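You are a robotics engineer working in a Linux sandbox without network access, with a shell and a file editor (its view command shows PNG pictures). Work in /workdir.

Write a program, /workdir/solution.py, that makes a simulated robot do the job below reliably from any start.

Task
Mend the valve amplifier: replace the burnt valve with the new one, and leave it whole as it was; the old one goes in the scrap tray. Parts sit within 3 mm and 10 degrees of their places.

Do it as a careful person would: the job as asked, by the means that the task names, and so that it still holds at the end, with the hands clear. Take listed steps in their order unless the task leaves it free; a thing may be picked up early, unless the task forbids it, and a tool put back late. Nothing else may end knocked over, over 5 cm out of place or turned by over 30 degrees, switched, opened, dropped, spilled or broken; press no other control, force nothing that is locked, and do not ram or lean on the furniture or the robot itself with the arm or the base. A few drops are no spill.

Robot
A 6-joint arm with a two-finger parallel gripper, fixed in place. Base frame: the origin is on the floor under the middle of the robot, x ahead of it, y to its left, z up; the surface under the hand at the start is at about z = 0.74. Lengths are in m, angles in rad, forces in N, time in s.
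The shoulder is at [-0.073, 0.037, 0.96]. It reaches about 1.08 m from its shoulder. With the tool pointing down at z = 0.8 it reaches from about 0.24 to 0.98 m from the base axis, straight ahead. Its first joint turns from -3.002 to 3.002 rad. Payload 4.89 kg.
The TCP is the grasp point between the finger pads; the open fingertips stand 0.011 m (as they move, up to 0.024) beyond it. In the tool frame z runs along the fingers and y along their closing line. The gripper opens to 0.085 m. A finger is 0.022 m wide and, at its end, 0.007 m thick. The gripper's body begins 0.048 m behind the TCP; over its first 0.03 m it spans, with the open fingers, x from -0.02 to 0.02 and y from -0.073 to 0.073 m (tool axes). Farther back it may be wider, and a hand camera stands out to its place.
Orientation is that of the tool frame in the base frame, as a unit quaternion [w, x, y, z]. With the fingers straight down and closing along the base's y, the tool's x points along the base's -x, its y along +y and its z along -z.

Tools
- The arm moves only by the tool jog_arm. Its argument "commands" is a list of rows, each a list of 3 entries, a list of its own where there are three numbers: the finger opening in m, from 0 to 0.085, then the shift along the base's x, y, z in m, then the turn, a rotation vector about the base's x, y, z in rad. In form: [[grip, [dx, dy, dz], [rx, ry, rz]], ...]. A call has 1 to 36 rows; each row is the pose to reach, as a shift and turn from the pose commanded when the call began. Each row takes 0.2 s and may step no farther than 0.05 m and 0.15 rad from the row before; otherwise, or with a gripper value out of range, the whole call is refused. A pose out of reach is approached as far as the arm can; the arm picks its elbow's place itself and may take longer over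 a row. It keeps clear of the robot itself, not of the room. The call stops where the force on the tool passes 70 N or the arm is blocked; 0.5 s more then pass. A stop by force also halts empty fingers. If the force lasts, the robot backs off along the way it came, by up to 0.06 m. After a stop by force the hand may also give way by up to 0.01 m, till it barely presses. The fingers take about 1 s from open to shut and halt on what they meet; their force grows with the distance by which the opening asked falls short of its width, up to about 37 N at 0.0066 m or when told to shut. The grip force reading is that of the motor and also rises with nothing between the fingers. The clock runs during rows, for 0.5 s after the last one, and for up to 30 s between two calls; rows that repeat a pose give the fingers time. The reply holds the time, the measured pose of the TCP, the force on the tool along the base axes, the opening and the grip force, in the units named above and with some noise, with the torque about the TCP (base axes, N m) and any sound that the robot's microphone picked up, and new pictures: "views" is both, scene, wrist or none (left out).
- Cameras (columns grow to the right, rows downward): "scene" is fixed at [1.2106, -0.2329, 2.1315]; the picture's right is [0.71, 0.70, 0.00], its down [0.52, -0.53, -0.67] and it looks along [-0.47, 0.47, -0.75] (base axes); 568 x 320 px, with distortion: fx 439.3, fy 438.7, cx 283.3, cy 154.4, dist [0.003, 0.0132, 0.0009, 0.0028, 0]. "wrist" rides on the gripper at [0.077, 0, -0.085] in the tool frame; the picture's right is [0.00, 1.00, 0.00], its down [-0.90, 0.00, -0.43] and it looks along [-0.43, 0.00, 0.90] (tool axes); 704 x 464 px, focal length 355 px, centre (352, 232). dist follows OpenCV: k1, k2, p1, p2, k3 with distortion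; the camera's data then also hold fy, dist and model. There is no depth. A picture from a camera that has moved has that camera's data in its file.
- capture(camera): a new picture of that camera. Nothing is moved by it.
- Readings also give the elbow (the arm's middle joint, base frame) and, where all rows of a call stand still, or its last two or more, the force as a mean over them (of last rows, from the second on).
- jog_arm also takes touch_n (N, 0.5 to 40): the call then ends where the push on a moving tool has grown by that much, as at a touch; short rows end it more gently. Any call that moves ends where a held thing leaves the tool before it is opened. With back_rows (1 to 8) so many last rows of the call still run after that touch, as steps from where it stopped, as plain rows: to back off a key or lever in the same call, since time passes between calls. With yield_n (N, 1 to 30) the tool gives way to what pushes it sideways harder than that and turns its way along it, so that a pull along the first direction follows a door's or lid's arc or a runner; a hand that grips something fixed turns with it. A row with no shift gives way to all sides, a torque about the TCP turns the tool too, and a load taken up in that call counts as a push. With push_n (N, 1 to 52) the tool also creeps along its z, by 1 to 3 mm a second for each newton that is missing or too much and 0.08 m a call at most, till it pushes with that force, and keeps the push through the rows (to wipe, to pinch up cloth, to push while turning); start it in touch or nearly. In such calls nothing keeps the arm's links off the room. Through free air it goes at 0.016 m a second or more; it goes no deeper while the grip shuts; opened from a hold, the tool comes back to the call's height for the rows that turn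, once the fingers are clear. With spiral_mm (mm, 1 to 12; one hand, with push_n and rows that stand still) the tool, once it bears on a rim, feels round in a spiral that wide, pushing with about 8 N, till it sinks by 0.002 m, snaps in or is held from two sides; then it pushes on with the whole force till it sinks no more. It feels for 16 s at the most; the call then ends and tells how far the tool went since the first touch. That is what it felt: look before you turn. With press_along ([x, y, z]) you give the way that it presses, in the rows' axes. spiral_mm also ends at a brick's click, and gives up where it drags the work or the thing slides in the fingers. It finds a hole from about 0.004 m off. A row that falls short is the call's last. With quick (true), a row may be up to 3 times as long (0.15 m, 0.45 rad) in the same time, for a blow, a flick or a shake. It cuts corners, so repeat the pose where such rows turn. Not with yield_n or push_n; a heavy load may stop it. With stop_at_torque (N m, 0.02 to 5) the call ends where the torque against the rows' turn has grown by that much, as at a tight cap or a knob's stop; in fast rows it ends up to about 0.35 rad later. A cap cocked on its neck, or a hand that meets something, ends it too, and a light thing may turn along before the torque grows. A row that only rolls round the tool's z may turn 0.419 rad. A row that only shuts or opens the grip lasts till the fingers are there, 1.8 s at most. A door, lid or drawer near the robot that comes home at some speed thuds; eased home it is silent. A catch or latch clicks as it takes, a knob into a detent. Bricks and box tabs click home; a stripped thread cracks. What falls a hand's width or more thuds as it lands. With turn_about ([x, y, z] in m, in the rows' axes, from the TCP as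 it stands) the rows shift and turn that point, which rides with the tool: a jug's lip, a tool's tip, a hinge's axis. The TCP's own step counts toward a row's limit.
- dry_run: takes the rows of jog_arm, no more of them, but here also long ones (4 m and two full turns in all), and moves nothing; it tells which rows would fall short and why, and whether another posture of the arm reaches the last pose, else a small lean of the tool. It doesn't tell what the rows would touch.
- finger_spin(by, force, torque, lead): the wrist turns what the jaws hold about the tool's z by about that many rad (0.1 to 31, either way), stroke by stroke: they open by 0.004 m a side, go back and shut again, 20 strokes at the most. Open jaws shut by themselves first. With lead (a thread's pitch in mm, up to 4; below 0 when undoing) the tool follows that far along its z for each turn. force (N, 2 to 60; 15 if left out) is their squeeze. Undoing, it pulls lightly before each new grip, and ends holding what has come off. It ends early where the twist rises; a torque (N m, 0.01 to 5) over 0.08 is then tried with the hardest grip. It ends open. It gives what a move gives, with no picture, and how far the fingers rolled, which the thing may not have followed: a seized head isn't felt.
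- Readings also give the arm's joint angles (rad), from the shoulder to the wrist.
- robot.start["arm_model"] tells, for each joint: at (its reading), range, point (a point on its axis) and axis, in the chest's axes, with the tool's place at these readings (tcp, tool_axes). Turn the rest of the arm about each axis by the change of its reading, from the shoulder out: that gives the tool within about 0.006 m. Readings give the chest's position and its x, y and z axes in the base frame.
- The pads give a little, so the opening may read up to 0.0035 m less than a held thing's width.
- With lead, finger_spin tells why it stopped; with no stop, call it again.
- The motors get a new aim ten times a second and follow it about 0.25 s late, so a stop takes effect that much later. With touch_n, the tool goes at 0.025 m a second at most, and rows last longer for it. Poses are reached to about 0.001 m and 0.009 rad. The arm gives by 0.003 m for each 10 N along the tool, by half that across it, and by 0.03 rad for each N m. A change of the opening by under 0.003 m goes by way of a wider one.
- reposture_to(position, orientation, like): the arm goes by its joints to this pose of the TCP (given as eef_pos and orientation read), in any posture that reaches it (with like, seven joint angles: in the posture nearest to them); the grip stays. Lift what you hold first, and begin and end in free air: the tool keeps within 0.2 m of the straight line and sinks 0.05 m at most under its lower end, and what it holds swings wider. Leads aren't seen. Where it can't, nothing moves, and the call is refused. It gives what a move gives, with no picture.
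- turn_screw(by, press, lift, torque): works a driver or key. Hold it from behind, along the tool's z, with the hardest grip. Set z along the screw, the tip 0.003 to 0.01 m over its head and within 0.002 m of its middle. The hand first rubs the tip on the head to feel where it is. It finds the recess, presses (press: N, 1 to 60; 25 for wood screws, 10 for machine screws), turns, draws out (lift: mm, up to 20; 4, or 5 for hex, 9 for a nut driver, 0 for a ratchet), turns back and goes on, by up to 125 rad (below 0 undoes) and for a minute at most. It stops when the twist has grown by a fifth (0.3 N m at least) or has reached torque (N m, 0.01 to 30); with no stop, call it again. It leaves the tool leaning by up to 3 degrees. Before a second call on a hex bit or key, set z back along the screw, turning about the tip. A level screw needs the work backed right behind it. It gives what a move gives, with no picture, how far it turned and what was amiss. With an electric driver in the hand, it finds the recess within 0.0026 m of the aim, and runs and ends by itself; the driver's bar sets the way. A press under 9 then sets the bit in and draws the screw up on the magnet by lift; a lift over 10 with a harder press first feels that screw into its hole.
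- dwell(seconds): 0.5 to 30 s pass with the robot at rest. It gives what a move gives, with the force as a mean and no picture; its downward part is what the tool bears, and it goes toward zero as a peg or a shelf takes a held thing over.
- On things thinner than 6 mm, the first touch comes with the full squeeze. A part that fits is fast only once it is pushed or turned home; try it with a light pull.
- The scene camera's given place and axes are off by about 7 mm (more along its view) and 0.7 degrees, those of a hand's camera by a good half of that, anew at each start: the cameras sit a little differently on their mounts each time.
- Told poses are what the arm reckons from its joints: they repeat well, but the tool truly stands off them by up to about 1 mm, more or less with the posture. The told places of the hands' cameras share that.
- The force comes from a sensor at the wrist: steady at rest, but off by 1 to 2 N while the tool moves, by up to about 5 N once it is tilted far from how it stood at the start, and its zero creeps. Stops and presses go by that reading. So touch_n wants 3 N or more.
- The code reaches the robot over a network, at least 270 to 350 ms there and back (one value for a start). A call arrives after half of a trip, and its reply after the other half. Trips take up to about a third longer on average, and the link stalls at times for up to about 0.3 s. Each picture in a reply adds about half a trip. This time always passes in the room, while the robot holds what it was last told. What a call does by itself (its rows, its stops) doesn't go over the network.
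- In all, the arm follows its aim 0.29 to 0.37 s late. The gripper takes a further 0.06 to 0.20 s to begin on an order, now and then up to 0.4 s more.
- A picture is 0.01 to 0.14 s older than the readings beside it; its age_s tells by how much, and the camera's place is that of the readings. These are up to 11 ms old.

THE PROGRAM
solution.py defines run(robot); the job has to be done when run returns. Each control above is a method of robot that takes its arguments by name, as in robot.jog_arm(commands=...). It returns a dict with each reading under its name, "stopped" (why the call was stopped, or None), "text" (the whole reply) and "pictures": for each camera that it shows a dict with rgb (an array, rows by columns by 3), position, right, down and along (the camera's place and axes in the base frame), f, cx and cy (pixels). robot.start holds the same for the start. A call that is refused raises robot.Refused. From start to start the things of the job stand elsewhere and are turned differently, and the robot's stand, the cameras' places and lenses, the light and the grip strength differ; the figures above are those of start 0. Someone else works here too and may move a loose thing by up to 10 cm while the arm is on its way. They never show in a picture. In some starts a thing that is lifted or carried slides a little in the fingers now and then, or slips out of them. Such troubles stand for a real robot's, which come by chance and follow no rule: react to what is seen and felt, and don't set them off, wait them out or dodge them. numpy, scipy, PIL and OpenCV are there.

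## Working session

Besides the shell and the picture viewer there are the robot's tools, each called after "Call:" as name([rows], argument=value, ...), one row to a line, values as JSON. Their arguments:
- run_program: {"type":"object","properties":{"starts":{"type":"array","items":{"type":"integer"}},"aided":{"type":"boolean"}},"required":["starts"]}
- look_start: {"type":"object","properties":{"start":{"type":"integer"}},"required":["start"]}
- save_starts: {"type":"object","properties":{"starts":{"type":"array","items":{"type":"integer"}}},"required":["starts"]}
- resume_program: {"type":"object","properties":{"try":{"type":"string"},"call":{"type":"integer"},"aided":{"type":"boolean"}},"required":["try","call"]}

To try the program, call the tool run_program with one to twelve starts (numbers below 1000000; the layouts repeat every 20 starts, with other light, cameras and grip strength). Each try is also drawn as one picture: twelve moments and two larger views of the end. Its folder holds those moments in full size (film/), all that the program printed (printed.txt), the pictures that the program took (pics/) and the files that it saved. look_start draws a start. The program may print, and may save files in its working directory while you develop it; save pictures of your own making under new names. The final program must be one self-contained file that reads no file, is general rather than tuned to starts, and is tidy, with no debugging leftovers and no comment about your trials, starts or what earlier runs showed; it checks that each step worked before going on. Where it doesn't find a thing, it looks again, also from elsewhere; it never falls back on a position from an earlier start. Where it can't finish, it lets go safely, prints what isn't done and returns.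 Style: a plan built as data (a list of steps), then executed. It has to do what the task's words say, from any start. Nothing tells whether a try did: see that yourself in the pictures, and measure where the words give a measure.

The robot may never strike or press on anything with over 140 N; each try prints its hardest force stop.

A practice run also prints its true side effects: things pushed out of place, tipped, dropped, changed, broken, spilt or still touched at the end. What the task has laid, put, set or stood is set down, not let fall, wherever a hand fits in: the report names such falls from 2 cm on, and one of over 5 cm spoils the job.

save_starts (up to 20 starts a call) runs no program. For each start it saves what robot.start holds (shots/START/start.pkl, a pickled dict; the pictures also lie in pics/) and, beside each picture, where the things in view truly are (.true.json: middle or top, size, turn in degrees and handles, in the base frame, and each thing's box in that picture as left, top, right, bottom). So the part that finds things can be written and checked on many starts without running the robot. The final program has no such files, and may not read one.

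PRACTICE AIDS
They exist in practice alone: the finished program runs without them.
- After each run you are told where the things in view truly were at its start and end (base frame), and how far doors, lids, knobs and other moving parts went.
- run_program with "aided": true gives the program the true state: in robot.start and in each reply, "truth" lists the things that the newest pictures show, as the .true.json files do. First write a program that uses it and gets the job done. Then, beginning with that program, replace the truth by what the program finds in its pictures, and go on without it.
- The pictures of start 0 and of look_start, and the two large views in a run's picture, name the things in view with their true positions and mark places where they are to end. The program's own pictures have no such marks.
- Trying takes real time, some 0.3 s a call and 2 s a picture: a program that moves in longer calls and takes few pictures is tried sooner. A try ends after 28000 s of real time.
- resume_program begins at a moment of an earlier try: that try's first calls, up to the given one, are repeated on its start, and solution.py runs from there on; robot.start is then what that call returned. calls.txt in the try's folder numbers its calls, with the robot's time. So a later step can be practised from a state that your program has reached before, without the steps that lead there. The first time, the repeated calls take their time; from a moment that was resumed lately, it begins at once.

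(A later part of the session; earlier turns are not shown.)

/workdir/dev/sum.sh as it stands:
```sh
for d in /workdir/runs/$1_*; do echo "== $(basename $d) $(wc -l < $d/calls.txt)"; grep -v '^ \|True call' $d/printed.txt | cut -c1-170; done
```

Call:
run_program(starts=[140,142,143,145,146,147,148,153], aided=true)

```text
start 140: the program ran to its end; ended at 441 s after 170 calls; force stops 0; side effects: none; picture: runs/024_start140/film.png
truly, at the start (base frame, m): valve middle [0.472, 0.57, 0.832], turned 0.0 degrees; valve middle [0.53, 0.57, 0.832], turned 0.0 degrees; valve middle [0.479, 0.462, 0.786], turned 72.0 degrees; valve cage middle [0.53, 0.57, 0.854], turned 0.0 degrees; burnt valve middle [0.588, 0.57, 0.832], turned 0.0 degrees; scrap top [0.68, 0.43, 0.744], turned 0.0 degrees; valve stand middle [0.36, 0.44, 0.752], turned 0.0 degrees
truly, at the end (base frame, m): valve middle [0.472, 0.57, 0.832], turned 0.0 degrees; valve middle [0.53, 0.57, 0.832], turned 0.0 degrees; valve middle [0.588, 0.57, 0.832], turned 0.0 degrees; valve cage middle [0.53, 0.57, 0.854], turned 0.0 degrees; burnt valve middle [0.666, 0.421, 0.759], turned -87.0 degrees; scrap top [0.68, 0.43, 0.744], turned 0.0 degrees; scrap tray middle [0.68, 0.43, 0.756], turned 0.0 degrees; amplifier chassis middle [0.53, 0.604, 0.799], turned 0.0 degrees; valve stand middle [0.36, 0.44, 0.752], turned 0.0 degrees

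start 142: the program ran to its end; ended at 538 s after 189 calls; force stops 0; side effects: none; picture: runs/024_start142/film.png
truly, at the start (base frame, m): valve middle [0.422, 0.62, 0.832], turned 0.0 degrees; valve middle [0.48, 0.62, 0.832], turned 0.0 degrees; valve middle [0.434, 0.534, 0.786], turned 28.0 degrees; valve cage middle [0.48, 0.62, 0.854], turned 0.0 degrees; burnt valve middle [0.538, 0.62, 0.832], turned 0.0 degrees; scrap top [0.63, 0.48, 0.744], turned 0.0 degrees; valve stand middle [0.31, 0.49, 0.752], turned 0.0 degrees; scrap tray middle [0.63, 0.48, 0.756], turned 0.0 degrees
truly, at the end (base frame, m): valve middle [0.422, 0.62, 0.832], turned 0.0 degrees; valve middle [0.48, 0.62, 0.832], turned 0.0 degrees; valve middle [0.538, 0.62, 0.832], turned 0.0 degrees; valve cage middle [0.48, 0.62, 0.854], turned -180.0 degrees; burnt valve middle [0.617, 0.482, 0.759], turned -81.0 degrees; scrap top [0.63, 0.48, 0.744], turned 0.0 degrees; scrap tray middle [0.63, 0.48, 0.756], turned 0.0 degrees; amplifier chassis middle [0.48, 0.654, 0.799], turned 0.0 degrees; valve stand middle [0.31, 0.49, 0.752], turned 0.0 degrees

start 143: the program ran to its end; ended at 615 s after 225 calls; force stops 0; side effects: none; picture: runs/024_start143/film.png
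truly, at the start (base frame, m): valve middle [0.522, 0.57, 0.832], turned 0.0 degrees; valve middle [0.58, 0.57, 0.832], turned 0.0 degrees; valve middle [0.535, 0.48, 0.786], turned 177.0 degrees; valve cage middle [0.58, 0.57, 0.854], turned 0.0 degrees; burnt valve middle [0.638, 0.57, 0.832], turned 0.0 degrees; scrap top [0.73, 0.43, 0.744], turned 0.0 degrees; blue power lead middle [0.09, 0.722, 0.742]; valve stand middle [0.41, 0.44, 0.752], turned 0.0 degrees; orange power lead middle [0.16, 0.752, 0.742]
truly, at the end (base frame, m): valve middle [0.522, 0.57, 0.832], turned 0.0 degrees; valve middle [0.58, 0.57, 0.832], turned 0.0 degrees; valve middle [0.638, 0.57, 0.832], turned 0.0 degrees; valve cage middle [0.58, 0.57, 0.854], turned 0.0 degrees; burnt valve middle [0.743, 0.438, 0.759], turned 92.0 degrees; scrap top [0.73, 0.43, 0.744], turned 0.0 degrees; scrap tray middle [0.73, 0.43, 0.756], turned 0.0 degrees; amplifier chassis middle [0.58, 0.604, 0.799], turned 0.0 degrees; valve stand middle [0.41, 0.44, 0.752], turned 0.0 degrees

start 145: the program ran to its end; ended at 615 s after 219 calls; force stops 0; side effects: none; picture: runs/024_start145/film.png
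truly, at the start (base frame, m): valve middle [0.572, 0.57, 0.832], turned 0.0 degrees; valve middle [0.63, 0.57, 0.832], turned 0.0 degrees; valve middle [0.556, 0.433, 0.786], turned -32.0 degrees; valve cage middle [0.63, 0.57, 0.854], turned 0.0 degrees; burnt valve middle [0.688, 0.57, 0.832], turned 0.0 degrees; scrap top [0.645, 0.426, 0.744], turned 95.0 degrees
truly, at the end (base frame, m): valve middle [0.572, 0.57, 0.832], turned 0.0 degrees; valve middle [0.63, 0.57, 0.832], turned 0.0 degrees; valve middle [0.688, 0.57, 0.832], turned 0.0 degrees; valve cage middle [0.63, 0.57, 0.854], turned 0.0 degrees; burnt valve middle [0.635, 0.437, 0.759], turned -172.0 degrees; scrap top [0.645, 0.426, 0.744], turned 96.0 degrees; scrap tray middle [0.645, 0.426, 0.756], turned 96.0 degrees; amplifier chassis middle [0.63, 0.603, 0.799], turned 0.0 degrees; valve stand middle [0.46, 0.44, 0.752], turned 0.0 degrees

start 146: the program ran to its end; ended at 573 s after 214 calls; force stops 0; side effects: none; picture: runs/024_start146/film.png
truly, at the start (base frame, m): valve middle [0.422, 0.52, 0.832], turned 0.0 degrees; valve middle [0.48, 0.52, 0.832], turned 0.0 degrees; valve middle [0.228, 0.379, 0.786], turned -123.0 degrees; valve cage middle [0.48, 0.52, 0.854], turned 0.0 degrees; burnt valve middle [0.538, 0.52, 0.832], turned 0.0 degrees; scrap top [0.63, 0.38, 0.744], turned 0.0 degrees; amplifier chassis middle [0.48, 0.553, 0.799], turned 0.0 degrees; valve stand middle [0.31, 0.39, 0.752], turned 0.0 degrees; scrap tray middle [0.63, 0.38, 0.756], turned 0.0 degrees; leaflet middle [0.395, 0.789, 0.873], turned -3.0 degrees
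truly, at the end (base frame, m): valve middle [0.422, 0.52, 0.832], turned 0.0 degrees; valve middle [0.48, 0.52, 0.832], turned 0.0 degrees; valve middle [0.538, 0.52, 0.832], turned 0.0 degrees; valve cage middle [0.48, 0.52, 0.854], turned 0.0 degrees; burnt valve middle [0.618, 0.391, 0.759], turned 78.0 degrees; scrap top [0.63, 0.38, 0.744], turned 0.0 degrees; scrap tray middle [0.63, 0.38, 0.756], turned 0.0 degrees; amplifier chassis middle [0.48, 0.553, 0.799], turned 0.0 degrees; valve stand middle [0.31, 0.39, 0.752], turned 0.0 degrees

start 147: the program ran to its end; ended at 672 s after 174 calls; force stops 0; side effects: va cage on the floor; picture: runs/024_start147/film.png
truly, at the start (base frame, m): valve middle [0.422, 0.47, 0.832], turned 0.0 degrees; valve middle [0.48, 0.47, 0.832], turned 0.0 degrees; valve middle [0.506, 0.365, 0.786], turned 44.0 degrees; valve cage middle [0.48, 0.47, 0.854], turned 0.0 degrees; burnt valve middle [0.538, 0.47, 0.832], turned 0.0 degrees; scrap top [0.63, 0.33, 0.744], turned 0.0 degrees; scrap tray middle [0.63, 0.33, 0.756], turned 0.0 degrees; valve stand middle [0.31, 0.34, 0.752], turned 0.0 degrees; amplifier chassis middle [0.48, 0.503, 0.799], turned 0.0 degrees
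truly, at the end (base frame, m): valve middle [0.422, 0.47, 0.832], turned 0.0 degrees; valve middle [0.48, 0.47, 0.832], turned 0.0 degrees; valve middle [0.506, 0.365, 0.786], turned 44.0 degrees; burnt valve middle [0.538, 0.47, 0.832], turned 0.0 degrees; scrap top [0.63, 0.33, 0.744], turned 0.0 degrees; amplifier chassis middle [0.48, 0.503, 0.799], turned 0.0 degrees; leaflet middle [0.396, 0.74, 0.873], turned 5.0 degrees; valve stand middle [0.312, 0.316, 0.752], turned 10.0 degrees

start 148: the program ran to its end; ended at 1017 s after 279 calls; force stops 0; side effects: none; picture: runs/024_start148/film.png
truly, at the start (base frame, m): valve middle [0.472, 0.57, 0.832], turned 0.0 degrees; valve middle [0.53, 0.57, 0.832], turned 0.0 degrees; valve middle [0.28, 0.527, 0.786], turned -175.0 degrees; valve cage middle [0.53, 0.57, 0.854], turned 0.0 degrees; burnt valve middle [0.588, 0.57, 0.832], turned 0.0 degrees; scrap top [0.68, 0.43, 0.744], turned 0.0 degrees
truly, at the end (base frame, m): valve middle [0.472, 0.57, 0.832], turned 0.0 degrees; valve middle [0.53, 0.57, 0.832], turned 0.0 degrees; valve cage middle [0.363, 0.486, 0.796], turned -12.0 degrees; burnt valve middle [0.667, 0.422, 0.759], turned -87.0 degrees; scrap top [0.68, 0.43, 0.744], turned 0.0 degrees; amplifier chassis middle [0.53, 0.603, 0.799], turned 0.0 degrees; leaflet middle [0.53, 0.857, 0.873], turned 13.0 degrees

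start 153: the program ran to its end; ended at 725 s after 187 calls; force stops 0; side effects: none; picture: runs/024_start153/film.png
truly, at the start (base frame, m): valve middle [0.472, 0.52, 0.832], turned 0.0 degrees; valve middle [0.53, 0.52, 0.832], turned 0.0 degrees; valve middle [0.293, 0.477, 0.786], turned 75.0 degrees; valve cage middle [0.53, 0.52, 0.854], turned 0.0 degrees; burnt valve middle [0.588, 0.52, 0.832], turned 0.0 degrees; scrap top [0.503, 0.377, 0.744], turned -132.0 degrees
truly, at the end (base frame, m): valve middle [0.472, 0.52, 0.832], turned 0.0 degrees; valve middle [0.53, 0.52, 0.832], turned 0.0 degrees; valve middle [0.306, 0.42, 0.756], turned -167.0 degrees; valve cage middle [0.299, 0.333, 0.781], turned -13.0 degrees; burnt valve middle [0.588, 0.52, 0.832], turned 0.0 degrees; scrap top [0.503, 0.377, 0.744], turned -132.0 degrees; amplifier chassis middle [0.53, 0.554, 0.799], turned 0.0 degrees; valve stand middle [0.382, 0.379, 0.752], turned -8.0 degrees; scrap tray middle [0.503, 0.377, 0.756], turned -132.0 degrees; leaflet middle [0.554, 0.781, 0.873], turned 1.0 degrees
```

```bash
cd /workdir && sh dev/sum.sh 024 | grep -v sits | uniq -c; cat runs/024*/printed.txt | grep -c DEV
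```

```text
      1 == 024_start140 170
      1 DROP plan True 0.082 MOVE none [-35.1, 30.2]
      1 DROP now 123
      1 Setback (put the cage back): the part slipped out of the fingers.
      1 Done.
      1 == 024_start142 189
      1 DROP plan False 0.102 MOVE new valve [-45.8, 75.1]
      1 DROP now 34
      1 Setback (take the cage off): the part slipped out of the fingers.
      1 Setback (press the new valve home, stripe to the arrow): the new valve is no longer where it was.
      1 Done.
      1 == 024_start143 225
      1 DROP plan False 0.123 MOVE new valve [-73.6, 42.7]
      1 Setback (take the cage off): the part slipped out of the fingers.
      1 DROP now 65
      1 Setback (take the cage off): the part slipped out of the fingers.
      1 Setback (press the new valve home, stripe to the arrow): the new valve is no longer where it was.
      1 Done.
      1 == 024_start145 219
      1 DROP plan True 0.179 MOVE none [-10.4, -42.3]
      1 DROP now 119
      1 Setback (put the cage back): the part slipped out of the fingers.
      2 Setback (put the cage back): the cage is not in sight.
      1 Done.
      1 == 024_start146 214
      1 DROP plan True 0.048 MOVE burnt valve [2.7, 45.0]
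      1 Setback (lay the burnt valve in the scrap tray): the scrap tray is no longer where it was.
      1 DROP now 142
      1 Setback (put the cage back): the part slipped out of the fingers.
      1 Done.
      1 == 024_start147 174
      1 DROP plan False 0.105 MOVE none [-12.8, -17.6]
      1 DROP now 35
      1 Setback (take the cage off): the part slipped out of the fingers.
      9 Setback (take the cage off): the cage is not in sight.
      1 STEP take the cage off False call 174
      1 Not done: take the cage off; tell which valve is burnt; lay the burnt valve in the scrap tray; press the new valve home, stripe to the arrow; put the cage back; take the 
      1 == 024_start148 279
      1 DROP plan True 0.162 MOVE new valve [23.8, 14.3]
      1 Setback (press the new valve home, stripe to the arrow): the new valve is no longer where it was.
      1 DROP now 150
      1 Setback (put the cage back): the part slipped out of the fingers.
      9 Setback (put the cage back): the cage is not in sight.
      1 STEP put the cage back False call 279
      1 Not done: put the cage back; take the hand away.
      1 == 024_start153 187
      1 DROP plan False 0.176 MOVE none [47.3, -26.8]
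      1 DROP now 34
      1 Setback (take the cage off): the part slipped out of the fingers.
      9 Setback (take the cage off): the cage is not in sight.
      1 STEP take the cage off False call 187
      1 Not done: take the cage off; tell which valve is burnt; lay the burnt valve in the scrap tray; press the new valve home, stripe to the arrow; put the cage back; take the 
8
```

```bash
cd /workdir; ls; ls src dev; wc -l src/*.py; ls runs 2>/dev/null | tail -20
```

```text
dev
pics
runs
shots
solution.py
src
start0
dev:
aided1.py
ba.py
ba2.py
ba3.py
base.py
cal.pkl
cal0.pkl
drop.py
drop2.py
ed.py
geo.py
lib.py
log.sh
mk.sh
mont.py
pad.py
pr.py
resume.py
sum.sh
trace.py

src:
00_head.py
10_outline.py
20_models.py
25_hand.py
30_view.py
40_find.py
50_arm.py
60_job.py
70_handle.py
80_steps.py
   90 src/00_head.py
   74 src/10_outline.py
  127 src/20_models.py
   60 src/25_hand.py
  148 src/30_view.py
  227 src/40_find.py
  129 src/50_arm.py
  274 src/60_job.py
  208 src/70_handle.py
  217 src/80_steps.py
 1554 total
021_start128
022_start128
023_start127
023_start129
023_start130
023_start132
023_start134
023_start136
023_start137
023_start139
023_start141
023_start144
024_start140
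024_start142
024_start143
024_start145
024_start146
024_start147
024_start148
024_start153
```

```bash
cd /workdir; cat src/00_head.py src/10_outline.py src/20_models.py src/25_hand.py
```

```text
"""Replace the burnt valve of a valve amplifier.

Things are found by fitting their outlines to wrist pictures, moves are checked
against a box model of the bench, and the job is the list PLAN at the end.
Lengths are in m and angles in rad; a pose is a 4 x 4 matrix in the base frame.
"""
from dataclasses import dataclass
from functools import lru_cache, partial
from itertools import chain, combinations, product, takewhile
from typing import Callable

import cv2
import numpy as np
from numpy.linalg import inv, norm
from scipy import ndimage
from scipy.spatial.transform import Rotation

X, Y, Z = np.eye(3)
QUARTER = np.pi / 2


class Setback(Exception):
    """A step did not go as meant; it may be tried again after a fresh look."""


# ------------------------------------------------------------------- poses

def shift(x=0.0, y=0.0, z=0.0):
    pose = np.eye(4)
    pose[:3, 3] = x, y, z
    return pose


def turn(vector):
    pose = np.eye(4)
    pose[:3, :3] = cv2.Rodrigues(np.asarray(vector, float))[0]
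    return pose


def twist(six):
    return shift(*six[:3]) @ turn(six[3:])


def untwist(pose):
    return np.r_[pose[:3, 3], Rotation.from_matrix(pose[:3, :3]).as_rotvec()]


def placed(pose, points):
    return np.asarray(points) @ pose[:3, :3].T + pose[:3, 3]


def moved(pose, balls):
    """Like placed(), for rows of a centre and a radius."""
    return np.column_stack([placed(pose, balls[:, :3]), balls[:, 3]])


def wrap(angle):
    return (angle + np.pi) % (2 * np.pi) - np.pi


def heading(vector):
    return np.arctan2(vector[1], vector[0])


def tilt(pose):
    return np.arccos(np.clip(pose[2, 2], -1, 1))


def apart(a, b):
    return norm(a[:3, 3] - b[:3, 3])


def around(count):
    return np.arange(count) * 2 * np.pi / count


def levelled(pose):
    return shift(*pose[:3, 3]) @ turn(Z * heading(pose[:3, 0]))


def hand_pose(point, look, pitch=0.0, roll=0.0):
    """Fingers down, the camera facing the heading `look`; pitch swings the fingers that way."""
    return shift(*point) @ turn(Z * look) @ turn(-Y * pitch) @ turn(X * roll) @ turn(Y * np.pi)


def hand_angles(pose):
    upright = (pose @ turn(Y * np.pi))[:3, :3]
    return Rotation.from_matrix(upright).as_euler("ZYX") * (1, -1, 1)


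# ---------------------------------------------------------------- outlines
# An outline has one row for each edge point: its place, tangent and outward
# direction, the picture layer that shows it, and its sign (1: inside higher).

BRIGHT, DARK, EITHER, WARM = (0, 1), (0, -1), (0, 0), (1, 1)


def edges(points, tangents, outward, kind):
    rows = np.empty((len(points), 11))
    rows[:, :3], rows[:, 3:6], rows[:, 6:9], rows[:, 9:] = points, tangents, outward, kind
    return rows


def line(start, end, outward, kind, count):
    span = np.subtract(end, start)
    shares = (np.arange(count)[:, None] + 0.5) / count
    return edges(start + shares * span, span / norm(span), outward, kind)


def arc(centre, radius, middle, half, kind, count):
    angles = middle + half * ((np.arange(count) + 0.5) * 2 / count - 1)
    cos, sin = np.cos(angles)[:, None], np.sin(angles)[:, None]
    return edges(centre + radius * (cos * X + sin * Y), cos * Y - sin * X, cos * X + sin * Y, kind)


def polygon(corners, kind, counts):
    corners = np.asarray(corners, float)
    return np.vstack([line(a, b, (a + b) / 2 - corners.mean(0), kind, count)
                      for a, b, count in zip(corners, np.roll(corners, -1, 0), counts)])


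def drum(eye, radius, low, high, kind, count):
    """Silhouette of a cylinder about the z axis."""
    facing = heading(eye)
    half = np.arccos(min(1.0, radius / max(norm(eye[:2]), 1e-6)))
    parts = []
    for height, end_seen in ((low, eye[2] < low), (high, eye[2] > high)):
        middle, width = (facing + np.pi, np.pi - half) if end_seen else (facing, half)
        parts.append(arc(Z * height, radius, middle, width, kind, round(count * width / QUARTER)))
    for angle in (facing - half, facing + half) if half > 0 else ():
        out = np.array([np.cos(angle), np.sin(angle), 0])
        parts.append(line(radius * out + Z * low, radius * out + Z * high, out, kind, count // 2))
    return np.vstack(parts)


def dome(eye, height, radius, rise, kind, count):
    """Silhouette of a blunt dome on the z axis."""
    sight = eye - Z * height
    sine = radius / norm(sight)
    sight = sight / norm(sight)
    side = np.array([-np.sin(heading(sight)), np.cos(heading(sight)), 0])
    other = np.cross(sight, side)
    cos, sin = np.cos(around(count))[:, None], np.sin(around(count))[:, None]
    out = sine * sight + np.sqrt(1 - sine ** 2) * (cos * side + sin * other)
    shoulder = (radius - rise) * out * (1, 1, 0) / norm(out[:, :2], axis=1, keepdims=True)
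    return edges(Z * height + shoulder + rise * out, cos * other - sin * side, out, kind)[out[:, 2] > 0]


def block(eye, low, high, kind, pitch, inset=0.0):
    """Silhouette of a box, without `inset` at the ends of its level edges."""
    bounds = np.array([low, high], float)
    seen = np.array([eye < bounds[0], eye > bounds[1]])
    parts = []
    for along, i, j in product(range(3), (0, 1), (0, 1)):
        a, b = (along + 1) % 3, (along + 2) % 3
        if seen[i, a] != seen[j, b]:
            ends, out = bounds.copy(), np.zeros(3)
            ends[:, a], ends[:, b] = bounds[i, a], bounds[j, b]
            ends[:, along] += (inset, -inset) if along < 2 else 0
            out[a], out[b] = 2 * i - 1, 2 * j - 1
            parts.append(line(*ends, out, kind, round(np.ptp(ends[:, along]) / pitch)))
    return np.vstack(parts)


# ------------------------------------------------------------------- parts
# Each part's frame lies at its foot. The amplifier's lies under its middle
# socket, with the front and the arrows towards -y; a valve's stripe faces -y.

BENCH = 0.74
DECK = 0.056                    # top of the chassis
SOCKETS = (-0.058, 0.0, 0.058)  # along the amplifier's x
SOCKET_TOP = 0.060
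SPIGOT = 0.014                  # what a valve sinks into a socket or the stand
VALVE_RADIUS, GLASS_RADIUS = 0.0156, 0.0142
COLLAR, DOME = 0.023, 0.078     # middles of a valve's black base and of its dome
VALVE_MIDDLE = 0.046
CAGE = np.array([0.0875, 0.0274, 0.096])    # half length, half width, height
KNOB, KNOB_RADIUS = 0.1095, 0.011
TRAY = np.array([0.070, 0.0425, 0.032])
TRAY_FLOOR = 0.004
STAND = np.array([0.035, 0.030, 0.024])
LEAFLET_LEAN = turn(X * -0.3)
VALVE_ON_SIDE = turn(X * -(QUARTER + 0.03))

# Solids are lists of rounded boxes: low corner, high corner, rounding.
AMPLIFIER_SOLID = [((-0.125, -0.035, 0), (0.125, 0.116, DECK), 0),
                   ((-0.005, -0.050, 0.015), (0.100, -0.035, 0.045), 0),       # controls
                   ((-0.111, 0.050, DECK), (0.111, 0.116, 0.120), 0),          # transformers
                   ((-0.098, 0, DECK), (-0.098, 0, 0.069), 0.003),             # the cage's pins
                   ((0.098, 0, DECK), (0.098, 0, 0.069), 0.003)]
CAGE_SOLID = [(CAGE * (-1, -1, 0), CAGE, 0),
              ((-0.107, -0.010, 0), (0.107, 0.010, 0.012), 0),
              (Z * KNOB, Z * KNOB, KNOB_RADIUS)]
VALVE_SOLID = [(Z * SPIGOT, Z * DOME, VALVE_RADIUS)]
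TRAY_SOLID = [(TRAY * low, TRAY * high, 0.003) for low, high in (
    ((-1, -1, 0), (-1, 1, 1)), ((1, -1, 0), (1, 1, 1)), ((-1, -1, 0), (1, -1, 1)), ((-1, 1, 0), (1, 1, 1)))]
STAND_SOLID = [(STAND * (-1, -1, 0), STAND, 0)]
LEAFLET_SOLID = [((-0.21, 0, 0), (0.21, 0.25, 0.28), 0.008)]
BENCH_SOLID = [((-2, -2, -2), (2, 2, 0), 0)]
ROBOT_SOLID = [((-0.25, -0.25, -1), (0.15, 0.12, -0.16), 0.025), (-Z, 0 * Z, 0.06)]   # from its shoulder


def cage_outline(eye):
    """At a grazing angle the lid and the lowest rail mirror the bench and show no edge against it."""
    from_above = eye[2] - CAGE[2] > 0.6 * abs(eye[1])
    body = block(eye, (-0.085, -CAGE[1], 0.0064 * from_above), (0.085, *CAGE[1:]), DARK, 0.007)
    lid = polygon(CAGE * [(-1, -1, 1), (1, -1, 1), (1, 1, 1), (-1, 1, 1)], DARK, (24, 8, 24, 8))
    near = ((eye - lid[:, :3]) * lid[:, 6:9]).sum(1) > 0
    lid[near, 9:] = EITHER
    parts = [body[body[:, 2] < CAGE[2]], lid[near | from_above]]
    if eye[2] > KNOB - 0.3 * abs(eye[1]):
        parts.append(drum(eye, KNOB_RADIUS, KNOB - 0.0055, KNOB + 0.0055, BRIGHT, 12))
    return np.vstack(parts)


def chassis_outline(eye):
    """The front panel and the top of the capacitor."""
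    can = np.array([0.006, 0.085, 0.106])
    panel = [(x, -0.034, z) for x, z in ((-0.125, 0.007), (0.125, 0.007), (0.125, DECK), (-0.125, DECK))]
    parts = []
    if eye[1] > -0.06 - 0.2 * eye[2]:
        parts.append(arc(can, 0.0163, heading(can - eye), 1.5, BRIGHT, 14))
    if eye[1] < -0.06:
        parts.append(polygon(panel, BRIGHT, (24, 8, 36, 8)))
    return np.vstack(parts)


def caged_amplifier_outline(eye):
    cage = cage_outline(eye - Z * DECK)
    cage = cage[cage[:, 2] > 0.007]
    cage[:, 2] += DECK
    return np.vstack([chassis_outline(eye), cage])


def open_amplifier_outline(eye):
    """The chassis with its arrows and the near rims of its sockets."""
    arrow = np.array([(-0.004, -0.0264, DECK), (0.004, -0.0264, DECK), (0, -0.018, DECK)])
    parts = [chassis_outline(eye)]
    for x in SOCKETS:
        parts += [polygon(arrow + X * x, BRIGHT, (4, 4, 4)),
                  arc((x, 0, DECK + 0.0003), 0.0173, heading(eye - X * x), 1.3, BRIGHT, 14)]
    return np.vstack(parts)


def in_sight(rows, eye, heights, radius):
    """The rows that are not hidden behind balls at these heights on the z axis."""
    rays = (eye - rows[:, :3]) / norm(eye - rows[:, :3], axis=1, keepdims=True)
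    to_balls = np.outer(heights, Z)[:, None] - rows[:, :3]
    ahead = (to_balls * rays).sum(2)
    return rows[~((ahead > 0) & ((to_balls ** 2).sum(2) - ahead ** 2 < radius ** 2)).any(0)]


def glass_outline(eye):
    rows = drum(eye, GLASS_RADIUS, 0.036, DOME, EITHER, 12)
    return np.vstack([rows[rows[:, 5] == 1], dome(eye, 0.080, 0.0141, 0.011, EITHER, 28)])


def valve_outline(eye):
    base = drum(eye, VALVE_RADIUS, 0.013, 0.0333, DARK, 16)
    discs = [arc(Z * height, 0.0125, heading(eye), 1.3, BRIGHT, 10) for height in (0.0406, 0.0717)]
    return np.vstack([in_sight(base, eye, (0.046, 0.062, DOME), 0.0135),
                      in_sight(np.vstack(discs), eye, (DOME + 0.007,), 0.010), glass_outline(eye)])


def striped_valve_outline(eye):
    stripe = [(0.0017 * side, -0.016, z) for side, z in ((-1, 0.0146), (1, 0.0146), (1, 0.033), (-1, 0.033))]
    return np.vstack([valve_outline(eye), in_sight(polygon(stripe, BRIGHT, (4, 7, 4, 7)), eye, (0.034, 0.05), 0.015)])


def burnt_valve_outline(eye):
    base = drum(eye, VALVE_RADIUS, 0.013, 0.0333, EITHER, 12)
    return np.vstack([in_sight(base, eye, (0.038, 0.05, 0.064, DOME), GLASS_RADIUS),
                      arc(Z * 0.034, GLASS_RADIUS, heading(eye), 1.0, EITHER, 8),
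                      arc(Z * DOME, GLASS_RADIUS, heading(eye), 1.2, EITHER, 12), glass_outline(eye)])


def tray_outline(eye):
    return block(eye, TRAY * (-1, -1, 0.3), TRAY, WARM, 0.005, inset=0.012)


def stand_outline(eye):
    return np.vstack([block(eye, STAND * (-1, -1, 0), STAND, WARM, 0.005),
                      arc(Z * STAND[2], 0.0108, 0, np.pi, DARK, 30)])


def leaflet_outline(_):
    """The foot and the sides of the card."""
    return np.vstack([line(-0.21 * X, 0.21 * X, -Z, BRIGHT, 40)]
                     + [line(end * X, end * X + 0.2 * Z, end * X, BRIGHT, 20) for end in (-0.21, 0.21)])


# -------------------------------------------------------------------- hand

CAMERA = shift(0.077, 0, -0.085) @ turn(Y * -0.4451) @ turn(Z * QUARTER)
PINCH = shift(z=0.015)          # where the pads bear on a part
WRIST = 0.242                   # from the TCP back to the last joint but one
WIDE, READY = 0.085, 0.042      # finger openings for looking and for going round a part
EMPTY = 0.017                   # fingers that shut farther than this hold nothing


def fingertip(opening):
    """How far the fingertips stand beyond the TCP."""
    return np.sqrt(0.0571 ** 2 - (opening / 2 - 0.0049) ** 2) - 0.032


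def finger_balls(opening):
    """Balls (x, y, z, radius in the tool frame) that fill the fingers and their links."""
    tip, inner = fingertip(opening), opening / 2
    balls = [(x, inner + 0.0037, tip - back, 0.004)
             for x in (-0.0075, 0, 0.0075) for back in np.arange(0.0035, 0.04, 0.0055)]
    for x in (-0.007, 0.007):
        balls += [(x, inner + out, tip - back, radius) for out, back, radius in (
            (0.009, 0.024, 0.005), (0.009, 0.032, 0.005), (0.009, 0.044, 0.009), (0.017, 0.047, 0.008))]
        balls += list(np.linspace((x, inner + 0.025, tip - 0.051, 0.008), (x, 0.059, -0.080, 0.011), 5))
        balls += list(np.linspace((2 * x, inner + 0.009, tip - 0.046, 0.006), (2 * x, 0.013, -0.080, 0.007), 5))
    return np.vstack([balls, np.multiply(balls, (1, -1, 1, 1))])


@lru_cache
def hand_balls(opening):
    """The fingers, the camera with its bracket, and the gripper's body up to the wrist."""
    camera = [(*placed(CAMERA, (x, y, -0.011)), 0.020) for x, y in product((-0.011, 0.011), repeat=2)]
    body = [(0, 0, -back, 0.050) for back in np.arange(0.11, 0.28, 0.03)]
    return np.vstack([finger_balls(opening), camera, (0.055, 0, -0.118, 0.028), body])


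def pad_outline(opening):
    """The light sides of the two finger pads, in the tool frame."""
    pad = np.array([(0.011, opening / 2 + out, fingertip(opening) - back) for out, back in
                    ((0.0014, 0.0385), (0.0067, 0.0385), (0.0067, 0.0045), (0.0014, 0.0045))])
    return np.vstack([polygon(pad * (1, side, 1), BRIGHT, (4, 10, 0, 10)) for side in (1, -1)])


def grip(height, pitch, depth):
    """The hand in a part's frame, pinching its axis at `height`, `depth` beyond the TCP."""
    return hand_pose(Z * height, QUARTER, pitch) @ shift(z=-depth)


def either_way(grips):
    return [pose @ turn(Z * half) for half in (0, np.pi) for pose in grips]


KNOB_GRIPS = either_way([grip(KNOB, 0, 0.013)])
SLANTED_KNOB_GRIPS = [grip(KNOB + 0.001, pitch, 0.017) @ turn(Z * half)
                      for pitch in np.arange(0.2, 1.5, 0.2) for half in (0, np.pi)]
TOP_GRIPS = [turn(Z * yaw) @ grip(0.079, 0, 0) for yaw in (0, 0.3, -0.3, 0.6, -0.6)]
SLANTED_GRIPS = [grip(0.062, pitch, 0.018) for pitch in (0.7, 0.85, 0.55, 1.0)]
CROSS_GRIPS = either_way([grip(height, QUARTER + lean, 0.017)
                          for height in (0.05, 0.064, COLLAR) for lean in (0, -0.4, 0.4)])
```

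```bash
cd /workdir; cat src/30_view.py src/40_find.py
```

```text
# ---------------------------------------------------------------- pictures

class View:
    """A wrist picture. `mounting` is the shared correction of the camera's told pose."""

    def __init__(self, picture, opening, mounting):
        axes = np.column_stack([picture[name] for name in ("right", "down", "along")])
        self.told = shift(*picture["position"]) @ turn(Rotation.from_matrix(axes).as_rotvec())
        self.hand = self.told @ inv(CAMERA)
        self.pads = lambda _: pad_outline(opening)
        self.mounting = mounting
        self.focal = picture["f"]
        self.centre = np.array([picture["cx"], picture["cy"]]) - 0.5
        self.rgb = cv2.GaussianBlur(np.asarray(picture["rgb"], np.float32), (0, 0), 0.7)
        self.grey = self.rgb.mean(2)
        red, _, blue = np.moveaxis(self.rgb, 2, 0)
        self.layers = np.stack([self.grey, 60 + 120 * (red - blue) / (red + blue + 20)])
        fingers = np.zeros(self.grey.shape, np.uint8)
        for *centre, radius in finger_balls(opening):
            point = placed(self.hand, centre)
            size = 1.25 * radius * self.scale(point)
            cv2.circle(fingers, np.rint(self.project(point)).astype(int).tolist(), int(size), 1, -1)
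        self.unblocked = np.pad(fingers[3:-3, 3:-3] == 0, 3)

    @property
    def camera(self):
        return self.told @ self.mounting

    def project(self, points):
        camera = self.camera
        local = (points - camera[:3, 3]) @ camera[:3, :3]
        return local[..., :2] / np.maximum(local[..., 2:], 1e-3) * self.focal + self.centre

    def on_level(self, pixel, height):
        camera = self.camera
        ray = camera[:3, :3] @ np.append((pixel - self.centre) / self.focal, 1)
        return camera[:3, 3] + ray * (height - camera[2, 3]) / min(ray[2], -1e-3)

    def scale(self, point):
        """Pixels to a metre at this point."""
        return self.focal / max(placed(inv(self.camera), point)[2], 0.05)

    def nearest(self, pixels):
        """Index of the picture's nearest pixels."""
        cell = np.clip(np.rint(pixels), 0, np.subtract(self.grey.shape[::-1], 1)).astype(int)
        return cell[..., 1], cell[..., 0]

    def shows(self, points):
        return self.unblocked[self.nearest(self.project(points))]

    def sample(self, layer, pixels):
        where = np.broadcast_arrays(layer, pixels[..., 1], pixels[..., 0])
        return ndimage.map_coordinates(self.layers, where, order=1, mode="nearest")

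    def trace(self, outline, pose):
        """The outline of a thing at this pose, with its pixels and their outward normals."""
        rows = outline(placed(inv(pose), self.camera[:3, 3]))
        pixels = self.project(placed(pose, rows[:, :3]))
        along = self.project(placed(pose, rows[:, :3] + 1e-4 * rows[:, 3:6])) - pixels
        out = self.project(placed(pose, rows[:, :3] + 1e-4 * rows[:, 6:9])) - pixels
        normals = along[:, ::-1] * (1, -1) / (norm(along, axis=1, keepdims=True) + 1e-12)
        return rows, pixels, normals * np.sign((normals * out).sum(1, keepdims=True))

    def match(self, outline, pose, reach):
        """Edges within `reach` pixels: model points, pixels, normals, and how many were sought."""
        rows, pixels, normals = self.trace(outline, pose)
        steps = np.arange(-reach - 1.5, reach + 1.6, 0.5)
        profile = self.sample(rows[:, 9:10], pixels[:, None] + steps[:, None] * normals[:, None])
        fall = signed(profile[:, :-4] - profile[:, 4:], rows[:, 10:11])
        before, peak, after, steps = fall[:, :-2], fall[:, 1:-1], fall[:, 2:], steps[3:-3]
        distinct = (peak >= before) & (peak > after) & (peak > 2 + 0.04 * profile[:, 3:-3])
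        peaks = np.arange(len(rows)), np.argmax(distinct * peak / (1 + (steps / reach) ** 2), 1)
        bend = np.minimum(before[peaks] - 2 * peak[peaks] + after[peaks], -1e-6)
        offset = steps[peaks[1]] + 0.25 * (before[peaks] - after[peaks]) / bend
        targets, along = pixels + offset[:, None] * normals, normals[:, ::-1] * (1.5, -1.5)
        skew = self.sample(rows[:, 9], targets + along) - self.sample(rows[:, 9], targets - along)
        sought = self.unblocked[self.nearest(pixels)]
        found = sought & distinct[peaks] & (np.abs(skew) < 1.5 + 0.5 * peak[peaks])
        return rows[found, :3], targets[found], normals[found], sought.sum()


def signed(fall, sign):
    return np.where(sign == 0, np.abs(fall), sign * fall)


def refine(views, outline, guess, freedom, reaches=(6, 4, 3, 2, 2), calibrate=False):
    """Fit a pose to the edges in the views; `freedom` is its spread along and about its own axes.

    With `calibrate` the camera's mounting is fitted too, with the finger pads as
    fixed marks. Returns the pose and the share of the outline that lies on an edge.
    """
    spread = np.r_[freedom, np.repeat((0.005, 0.008), 3) * calibrate]
    mounting = views[0].mounting
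    first = mounting.copy()
    state = np.zeros(12)

    def sights(trial):
        mounting[:] = first @ twist((trial * spread)[6:])
        return ([(view, outline, guess @ twist((trial * spread)[:6])) for view in views]
                + [(view, view.pads, view.hand) for view in views if calibrate])

    def misses(trial):
        return np.concatenate([((view.project(placed(pose, points)) - pixels) * normals).sum(1)
                               for (view, _, pose), (points, pixels, normals, _) in zip(sights(trial), matches)])

    for reach in reaches:
        matches = [view.match(shape, pose, reach) for view, shape, pose in sights(state)]
        miss = misses(state)
        slopes = np.column_stack([(misses(state + 0.01 * unit) - miss) / 0.01 if free else 0 * miss
                                  for unit, free in zip(np.eye(12), spread)])
        change = np.zeros(12)
        for softness in np.geomspace(reach, reach / 4, 6):
            weighted = slopes.T / (1 + ((miss + slopes @ change) / softness) ** 2) / softness ** 2 / 4
            change = -np.linalg.solve(weighted @ slopes + np.eye(12), weighted @ miss + state)
        state += change
        miss = misses(state)
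    sought = sum(match[3] for match in matches)
    return guess @ twist((state * spread)[:6]), (np.abs(miss) < 1.2).sum() / max(sought, 30)


def search(views, outline, guesses, span, pitch, freedom, keep=3, axes=(X, Y)):
    """Slide the guesses along the axes by up to `span` and refine the best few."""
    steps = np.arange(-span, span + pitch / 2, pitch)
    slides = np.array(list(product(steps, repeat=len(axes)))) @ axes
    scored = []
    for guess in guesses:
        total, count = np.zeros((2, len(slides)))
        for view in views:
            rows, _, normals = view.trace(outline, guess)
            pixels = view.project(placed(guess, rows[:, :3]) + slides[:, None])
            across = normals * max(1.5, 0.7 * pitch * view.scale(guess[:3, 3]))
            along = across[:, ::-1] * (1, -1)
            inner, outer, ahead, behind = (view.layers[(rows[:, 9].astype(int), *view.nearest(pixels + side))]
                                           for side in (-across, across, along, -along))
            contrast = (signed(inner - outer, rows[:, 10]) - np.abs(ahead - behind)) / (inner + outer + 20)
            seen = view.unblocked[view.nearest(pixels)]
            total += (np.clip(contrast, -0.04, 0.07) * seen).sum(1)
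            count += seen.sum(1) + 0.3 * (~seen).sum(1)
        slide = np.argmax(total / count)
        scored.append((shift(*slides[slide]) @ guess, (total / count)[slide]))
    return ranked([refine(views, outline, pose, freedom) for pose, _ in ranked(scored)[:keep]])


def ranked(fits):
    """Pairs of a pose and its score, the best first."""
    return sorted(fits, key=lambda fit: -fit[1])


# ---------------------------------------------------------- finding things

# Freedoms for refine(), along and about a thing's own axes.
FLAT = (0.01, 0.01, 0.0002, 0.002, 0.002, 0.2)
LYING = (0.01, 0.0002, 0.01, 0.002, 0.2, 0)
LOOSE = (0.01, 0.01, 0.01, 0.1, 0.1, 0.2)
HELD = (0.003, 0.003, 0.002, 0.06, 0.06, 0.2)
STEADY = (0.003, 0.003, 0, 0, 0, 0.002)
SLACK = 0.016                   # how far a guess may float over, or sink into, what bears it


def resting(pose):
    """The freedom of a thing that can only slide on what bears it."""
    return FLAT if tilt(pose) < 0.8 else LYING


def blobs(views, weights, level, radius, count):
    """Places on a level where a mix of the colours stands out from its surroundings."""
    pitch = radius / 4
    steps = np.arange(-0.5, 0.5, pitch)
    found = []
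    for view in views:
        grid = view.on_level(view.centre, level) + steps[:, None, None] * X + steps[:, None] * Y
        pixels = view.project(grid).astype(np.float32)
        flat = cv2.remap(np.log(view.rgb + 15) @ np.float32(weights), pixels, None,
                         cv2.INTER_LINEAR, borderMode=cv2.BORDER_REPLICATE)
        flat = cv2.GaussianBlur(flat, (0, 0), 1.5)
        ring = [np.roll(flat, (round(8 * np.cos(a)), round(8 * np.sin(a))), (0, 1)) for a in around(12)]
        height = (flat - np.sort(ring, 0)[8]) * view.shows(grid)
        peaks = (height == ndimage.maximum_filter(height, 7)) & (height > 0.1)
        found += sorted(zip(height[peaks], grid[peaks]), key=lambda peak: -peak[0])[:count]
    places = []
    for _, place in sorted(found, key=lambda peak: -peak[0]):
        if all(norm(place - other) > radius / 2 for other in places):
            places.append(place)
    return places


def best(fits, least):
    """The best of the ranked poses, or None if it has less support than `least`."""
    return fits[0][0] if fits and fits[0][1] >= least else None


def reddest_place(picture):
    """Where on the bench the scene camera sees something like the red tray."""
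    steps = np.arange(-1, 1, 0.01)
    grid = np.array(list(product(steps, steps, [BENCH + TRAY[2] / 2])))
    right, down, along = ((grid - picture["position"]) @ picture[axis] for axis in ("right", "down", "along"))
    pixels = picture["f"] * np.array([down, right]) / np.maximum(along, 1e-3) + [[picture["cy"]], [picture["cx"]]]
    redness = ndimage.map_coordinates(np.log(picture["rgb"] + 15.0) @ (1, -1.5, 0.5), pixels, order=1)
    return grid[np.argmax(ndimage.gaussian_filter(redness.reshape(len(steps), -1), 3))]


def find_caged_amplifier(view):
    """Found by the cage's knob; the chassis tells the front from the back."""
    knobs = blobs([view], (1, 1, -1), BENCH + DECK + KNOB, KNOB_RADIUS, 4)
    guesses = [shift(*knob[:2], BENCH) @ turn(Z * yaw) for knob in knobs for yaw in around(72)]
    fits = search([view], caged_amplifier_outline, guesses, 0.004, 0.004, LOOSE)
    pose = best(ranked([refine([view], chassis_outline, pose @ turn(Z * half), FLAT)
                        for pose, support in fits if support > 0.5 for half in (0, np.pi)]), 0.55)
    return None if pose is None else shift(z=BENCH - pose[2, 3]) @ levelled(pose)


def find_nearby(views, outline, pose, pitch):
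    """Likely poses of a thing that stands on the bench roughly at this pose."""
    here = shift(*pose[:3, 3])
    guesses = [here @ turn(Z * yaw) @ inv(here) @ pose for yaw in np.arange(-0.5, 0.51, 0.05)]
    return search(views, outline, guesses, 0.12, pitch, FLAT)


def find_tray(views):
    guesses = [shift(*place[:2], BENCH) @ turn(Z * yaw / 2)
               for place in blobs(views, (1, -1, 0), BENCH + 0.02, 0.05, 2) for yaw in around(24)]
    return best(search(views, tray_outline, guesses, 0.06, 0.005, FLAT), 0.45)


def find_stand(views):
    guesses = [shift(*place[:2], BENCH) @ turn(Z * yaw / 2)
               for place in blobs(views, (0, 1, -1), BENCH + 0.02, 0.035, 3) for yaw in around(18)]
    return best(search(views, stand_outline, guesses, 0.024, 0.004, FLAT), 0.45)


@dataclass
class Mark:
    """A round patch on a part's axis in which a mix of the colours stands out."""
    height: float
    radius: float
    weights: tuple

    def places(self, views, level):
        return blobs(views, self.weights, level, self.radius, 30)


CREAM_KNOB = Mark(KNOB, KNOB_RADIUS, (2, 1, -2))
PALE_DOME = Mark(DOME, VALVE_RADIUS, (0, 1, 0))
BROWN_GLASS = Mark(0.054, 0.02, (0, 1.5, -1.5))
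BLACK_BASE = Mark(COLLAR, VALVE_RADIUS, (0, -1, 0))


def attitudes(lean, step, round_part):
    """Turns, about `step` apart, that leave a part leaning by this angle."""
    yaws = around(max(1, round(2 * np.pi * np.sin(lean) / step)))
    spins = [0] if round_part else np.arange(0, np.pi, step)
    return [turn(Z * yaw) @ turn(X * -lean) @ turn(Z * spin) for yaw in yaws for spin in spins]


def likely_places(mark, places, footing):
    """The places at which the mark is neither inside something nor high in the air."""
    return [place for place in places if -SLACK < footing(np.array([[*place, mark.radius]])) < 0.12]


def guesses_at(part, mark, places, turns, footing):
    """The poses, with the mark at one of the places, in which something bears the part."""
    balls = part.balls()
    poses = [shift(*place) @ attitude @ shift(z=-mark.height) for place in places for attitude in turns]
    return [pose for pose in poses if abs(footing(moved(pose, balls))) < SLACK]


def find_on_level(views, part, footing):
    """Likely poses of a part that stands, or lies on its side, on the bench or the chassis."""
    step, pitch = (0.2, 0.002) if part.round else (0.09, 0.006)
    standing, lying = attitudes(0, step, part.round), attitudes(QUARTER + 0.03 * part.round, step, True)
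    fits = []
    for mark, floor in product(part.marks, (BENCH, BENCH + DECK)):
        for turns, level, span, freedom in ((standing, mark.height, 0.018, FLAT), (lying, part.girth, 0.012, LYING)):
            places = likely_places(mark, mark.places(views, floor + level), footing)
            guesses = guesses_at(part, mark, places, turns, footing)
            fits += search(views, part.outline, guesses, span, pitch, freedom, 8)
    return fits


def crossings(views, mark):
    """Points at which two views' rays through likely marks meet."""
    sightings = [(view.camera[:3, 3], mark.places([view], BENCH + DECK)) for view in views]
    points = []
    for (eye, places), (other_eye, other_places) in combinations(sightings, 2):
        for place, other in product(places, other_places):
            rays = np.column_stack([place - eye, other_eye - other])
            ahead, back = (rays * np.linalg.lstsq(rays, other_eye - eye, rcond=None)[0]).T
            point = (eye + ahead + other_eye - back) / 2
            if norm(eye + ahead - point) < mark.radius / 4 and all(norm(point - known) > 0.012 for known in points):
                points.append(point)
    return points


def find_anywhere(views, part, footing, near):
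    """Likely poses of a part that may rest or lean on anything near this pose."""
    count, span, pitch = (25, 0.010, 0.004) if part.round else (10, 0.004, 0.008)
    turns = [attitude for lean in np.arange(0, 2.3, 0.2) for attitude in attitudes(lean, 0.2, part.round)]
    fits = []
    for mark in part.marks:
        places = likely_places(mark, crossings(views, mark), footing)
        for place in sorted(places, key=lambda point: norm(point - placed(near, Z * mark.height)))[:count]:
            guesses = guesses_at(part, mark, [place], turns, footing)
            fits += search(views, part.outline, guesses, span, pitch, LOOSE, 20, (X, Y, Z))
    return [refine(views, part.outline, pose, LOOSE) for pose, _ in ranked(fits)[:40]]


def find_stripe(view, valve):
    """The valve's pose turned about its axis so that -y meets its white stripe, or None."""
    angles = around(180)
    out = np.column_stack([np.sin(angles), -np.cos(angles), 0 * angles])
    points = out[:, None] * VALVE_RADIUS + np.outer(np.linspace(0.019, 0.031, 7), Z)
    sight = placed(inv(valve), view.camera[:3, 3]) - points[:, 3]
    seen = ((sight * out).sum(1) > 0.15 * norm(sight, axis=1)) & view.shows(placed(valve, points)).all(1)
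    shade = np.log(np.median(view.sample(0, view.project(placed(valve, points))), 1) + 10)
    beside = np.maximum(np.roll(shade, 9), np.roll(shade, -9))
    ridge = (ndimage.uniform_filter1d(shade, 3, mode="wrap") - beside) * seen
    return valve @ turn(Z * angles[np.argmax(ridge)]) if ridge.max() > 0.3 else None


def warmth(view, valve):
    """How brown the glass of a valve at this pose looks."""
    facing = valve @ turn(Z * heading(placed(inv(valve), view.camera[:3, 3])))
    glass = list(product([0.013], (-0.005, 0, 0.005), np.linspace(0.04, 0.06, 6)))
    return np.median(view.sample(1, view.project(placed(facing, glass))))


class BenchMap:
    """Where the bench is, and how far each of its places is from whatever lies on it."""

    CELL = 0.005

    def __init__(self, views, amplifier):
        steps = np.arange(-0.9, 0.9, self.CELL)
        self.grid = amplifier[:3, 3] + steps[:, None, None] * X + steps[:, None] * Y
        apron = placed(amplifier, list(product(np.arange(-0.25, 0.2, 0.01), np.arange(-0.18, -0.07, 0.01), [0])))
        seen, bare = np.zeros((2, len(steps), len(steps)))
        for view in views:
            samples = np.vstack([apron, self.grid[bare > 0]])
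            shade = np.log(cv2.GaussianBlur(view.rgb, (0, 0), 1.2) + 10)
            shade -= shade[..., 1:2] * (1, 0, 1)
            shade -= np.median(shade[view.nearest(view.project(samples[view.shows(samples)]))], 0)
            plain = ((np.abs(shade) < (0.07, 0.45, 0.07))
                     & (ndimage.morphological_gradient(shade, (5, 5, 1)) < 0.15)).all(2)
            shown = view.shows(self.grid)
            seen += shown
            bare += shown & plain[view.nearest(view.project(self.grid))]
        patches, _ = ndimage.label(ndimage.binary_opening((bare == seen) & (seen > 0), iterations=2))
        touching = patches[self.cells(apron)]
        free = np.isin(patches, touching[touching > 0])
        if not free.any():
            raise Setback("no bare bench is in sight")
        self.middle = self.grid[free].mean(0)
        self.rim = cv2.convexHull(self.grid[free, :2].astype(np.float32))
        self.room = self.CELL * (ndimage.distance_transform_edt(free) - ndimage.distance_transform_edt(~free))

    def cells(self, points):
        cell = np.rint((points - self.grid[0, 0]) / self.CELL).astype(int).clip(0, len(self.grid) - 1)
        return cell[..., 0], cell[..., 1]

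    def holds(self, point):
        return cv2.pointPolygonTest(self.rim, point[:2].tolist(), True) > -0.02

    def spots(self, half_length, half_width, near):
        """Poses with bare bench for this far around them; the roomiest and nearest first."""
        patch = list(product(np.linspace(-half_length, half_length, 9), np.linspace(-half_width, half_width, 9), [0]))
        places = self.grid[::4, ::4][self.room[::4, ::4] > 0.04]
        scored = []
        for yaw in (0, QUARTER):
            facing = turn(Z * (heading(near[:3, 0]) + yaw))
            room = self.room[self.cells(places[:, None] + placed(facing, patch))].min(1)
            scores = np.minimum(room, half_length) - 0.08 * norm(places - near[:3, 3], axis=1)
            scored += [(shift(*place) @ facing, score) for place, score in zip(places[room > 0.015], scores[room > 0.015])]
        return [pose for pose, _ in ranked(scored)]
```

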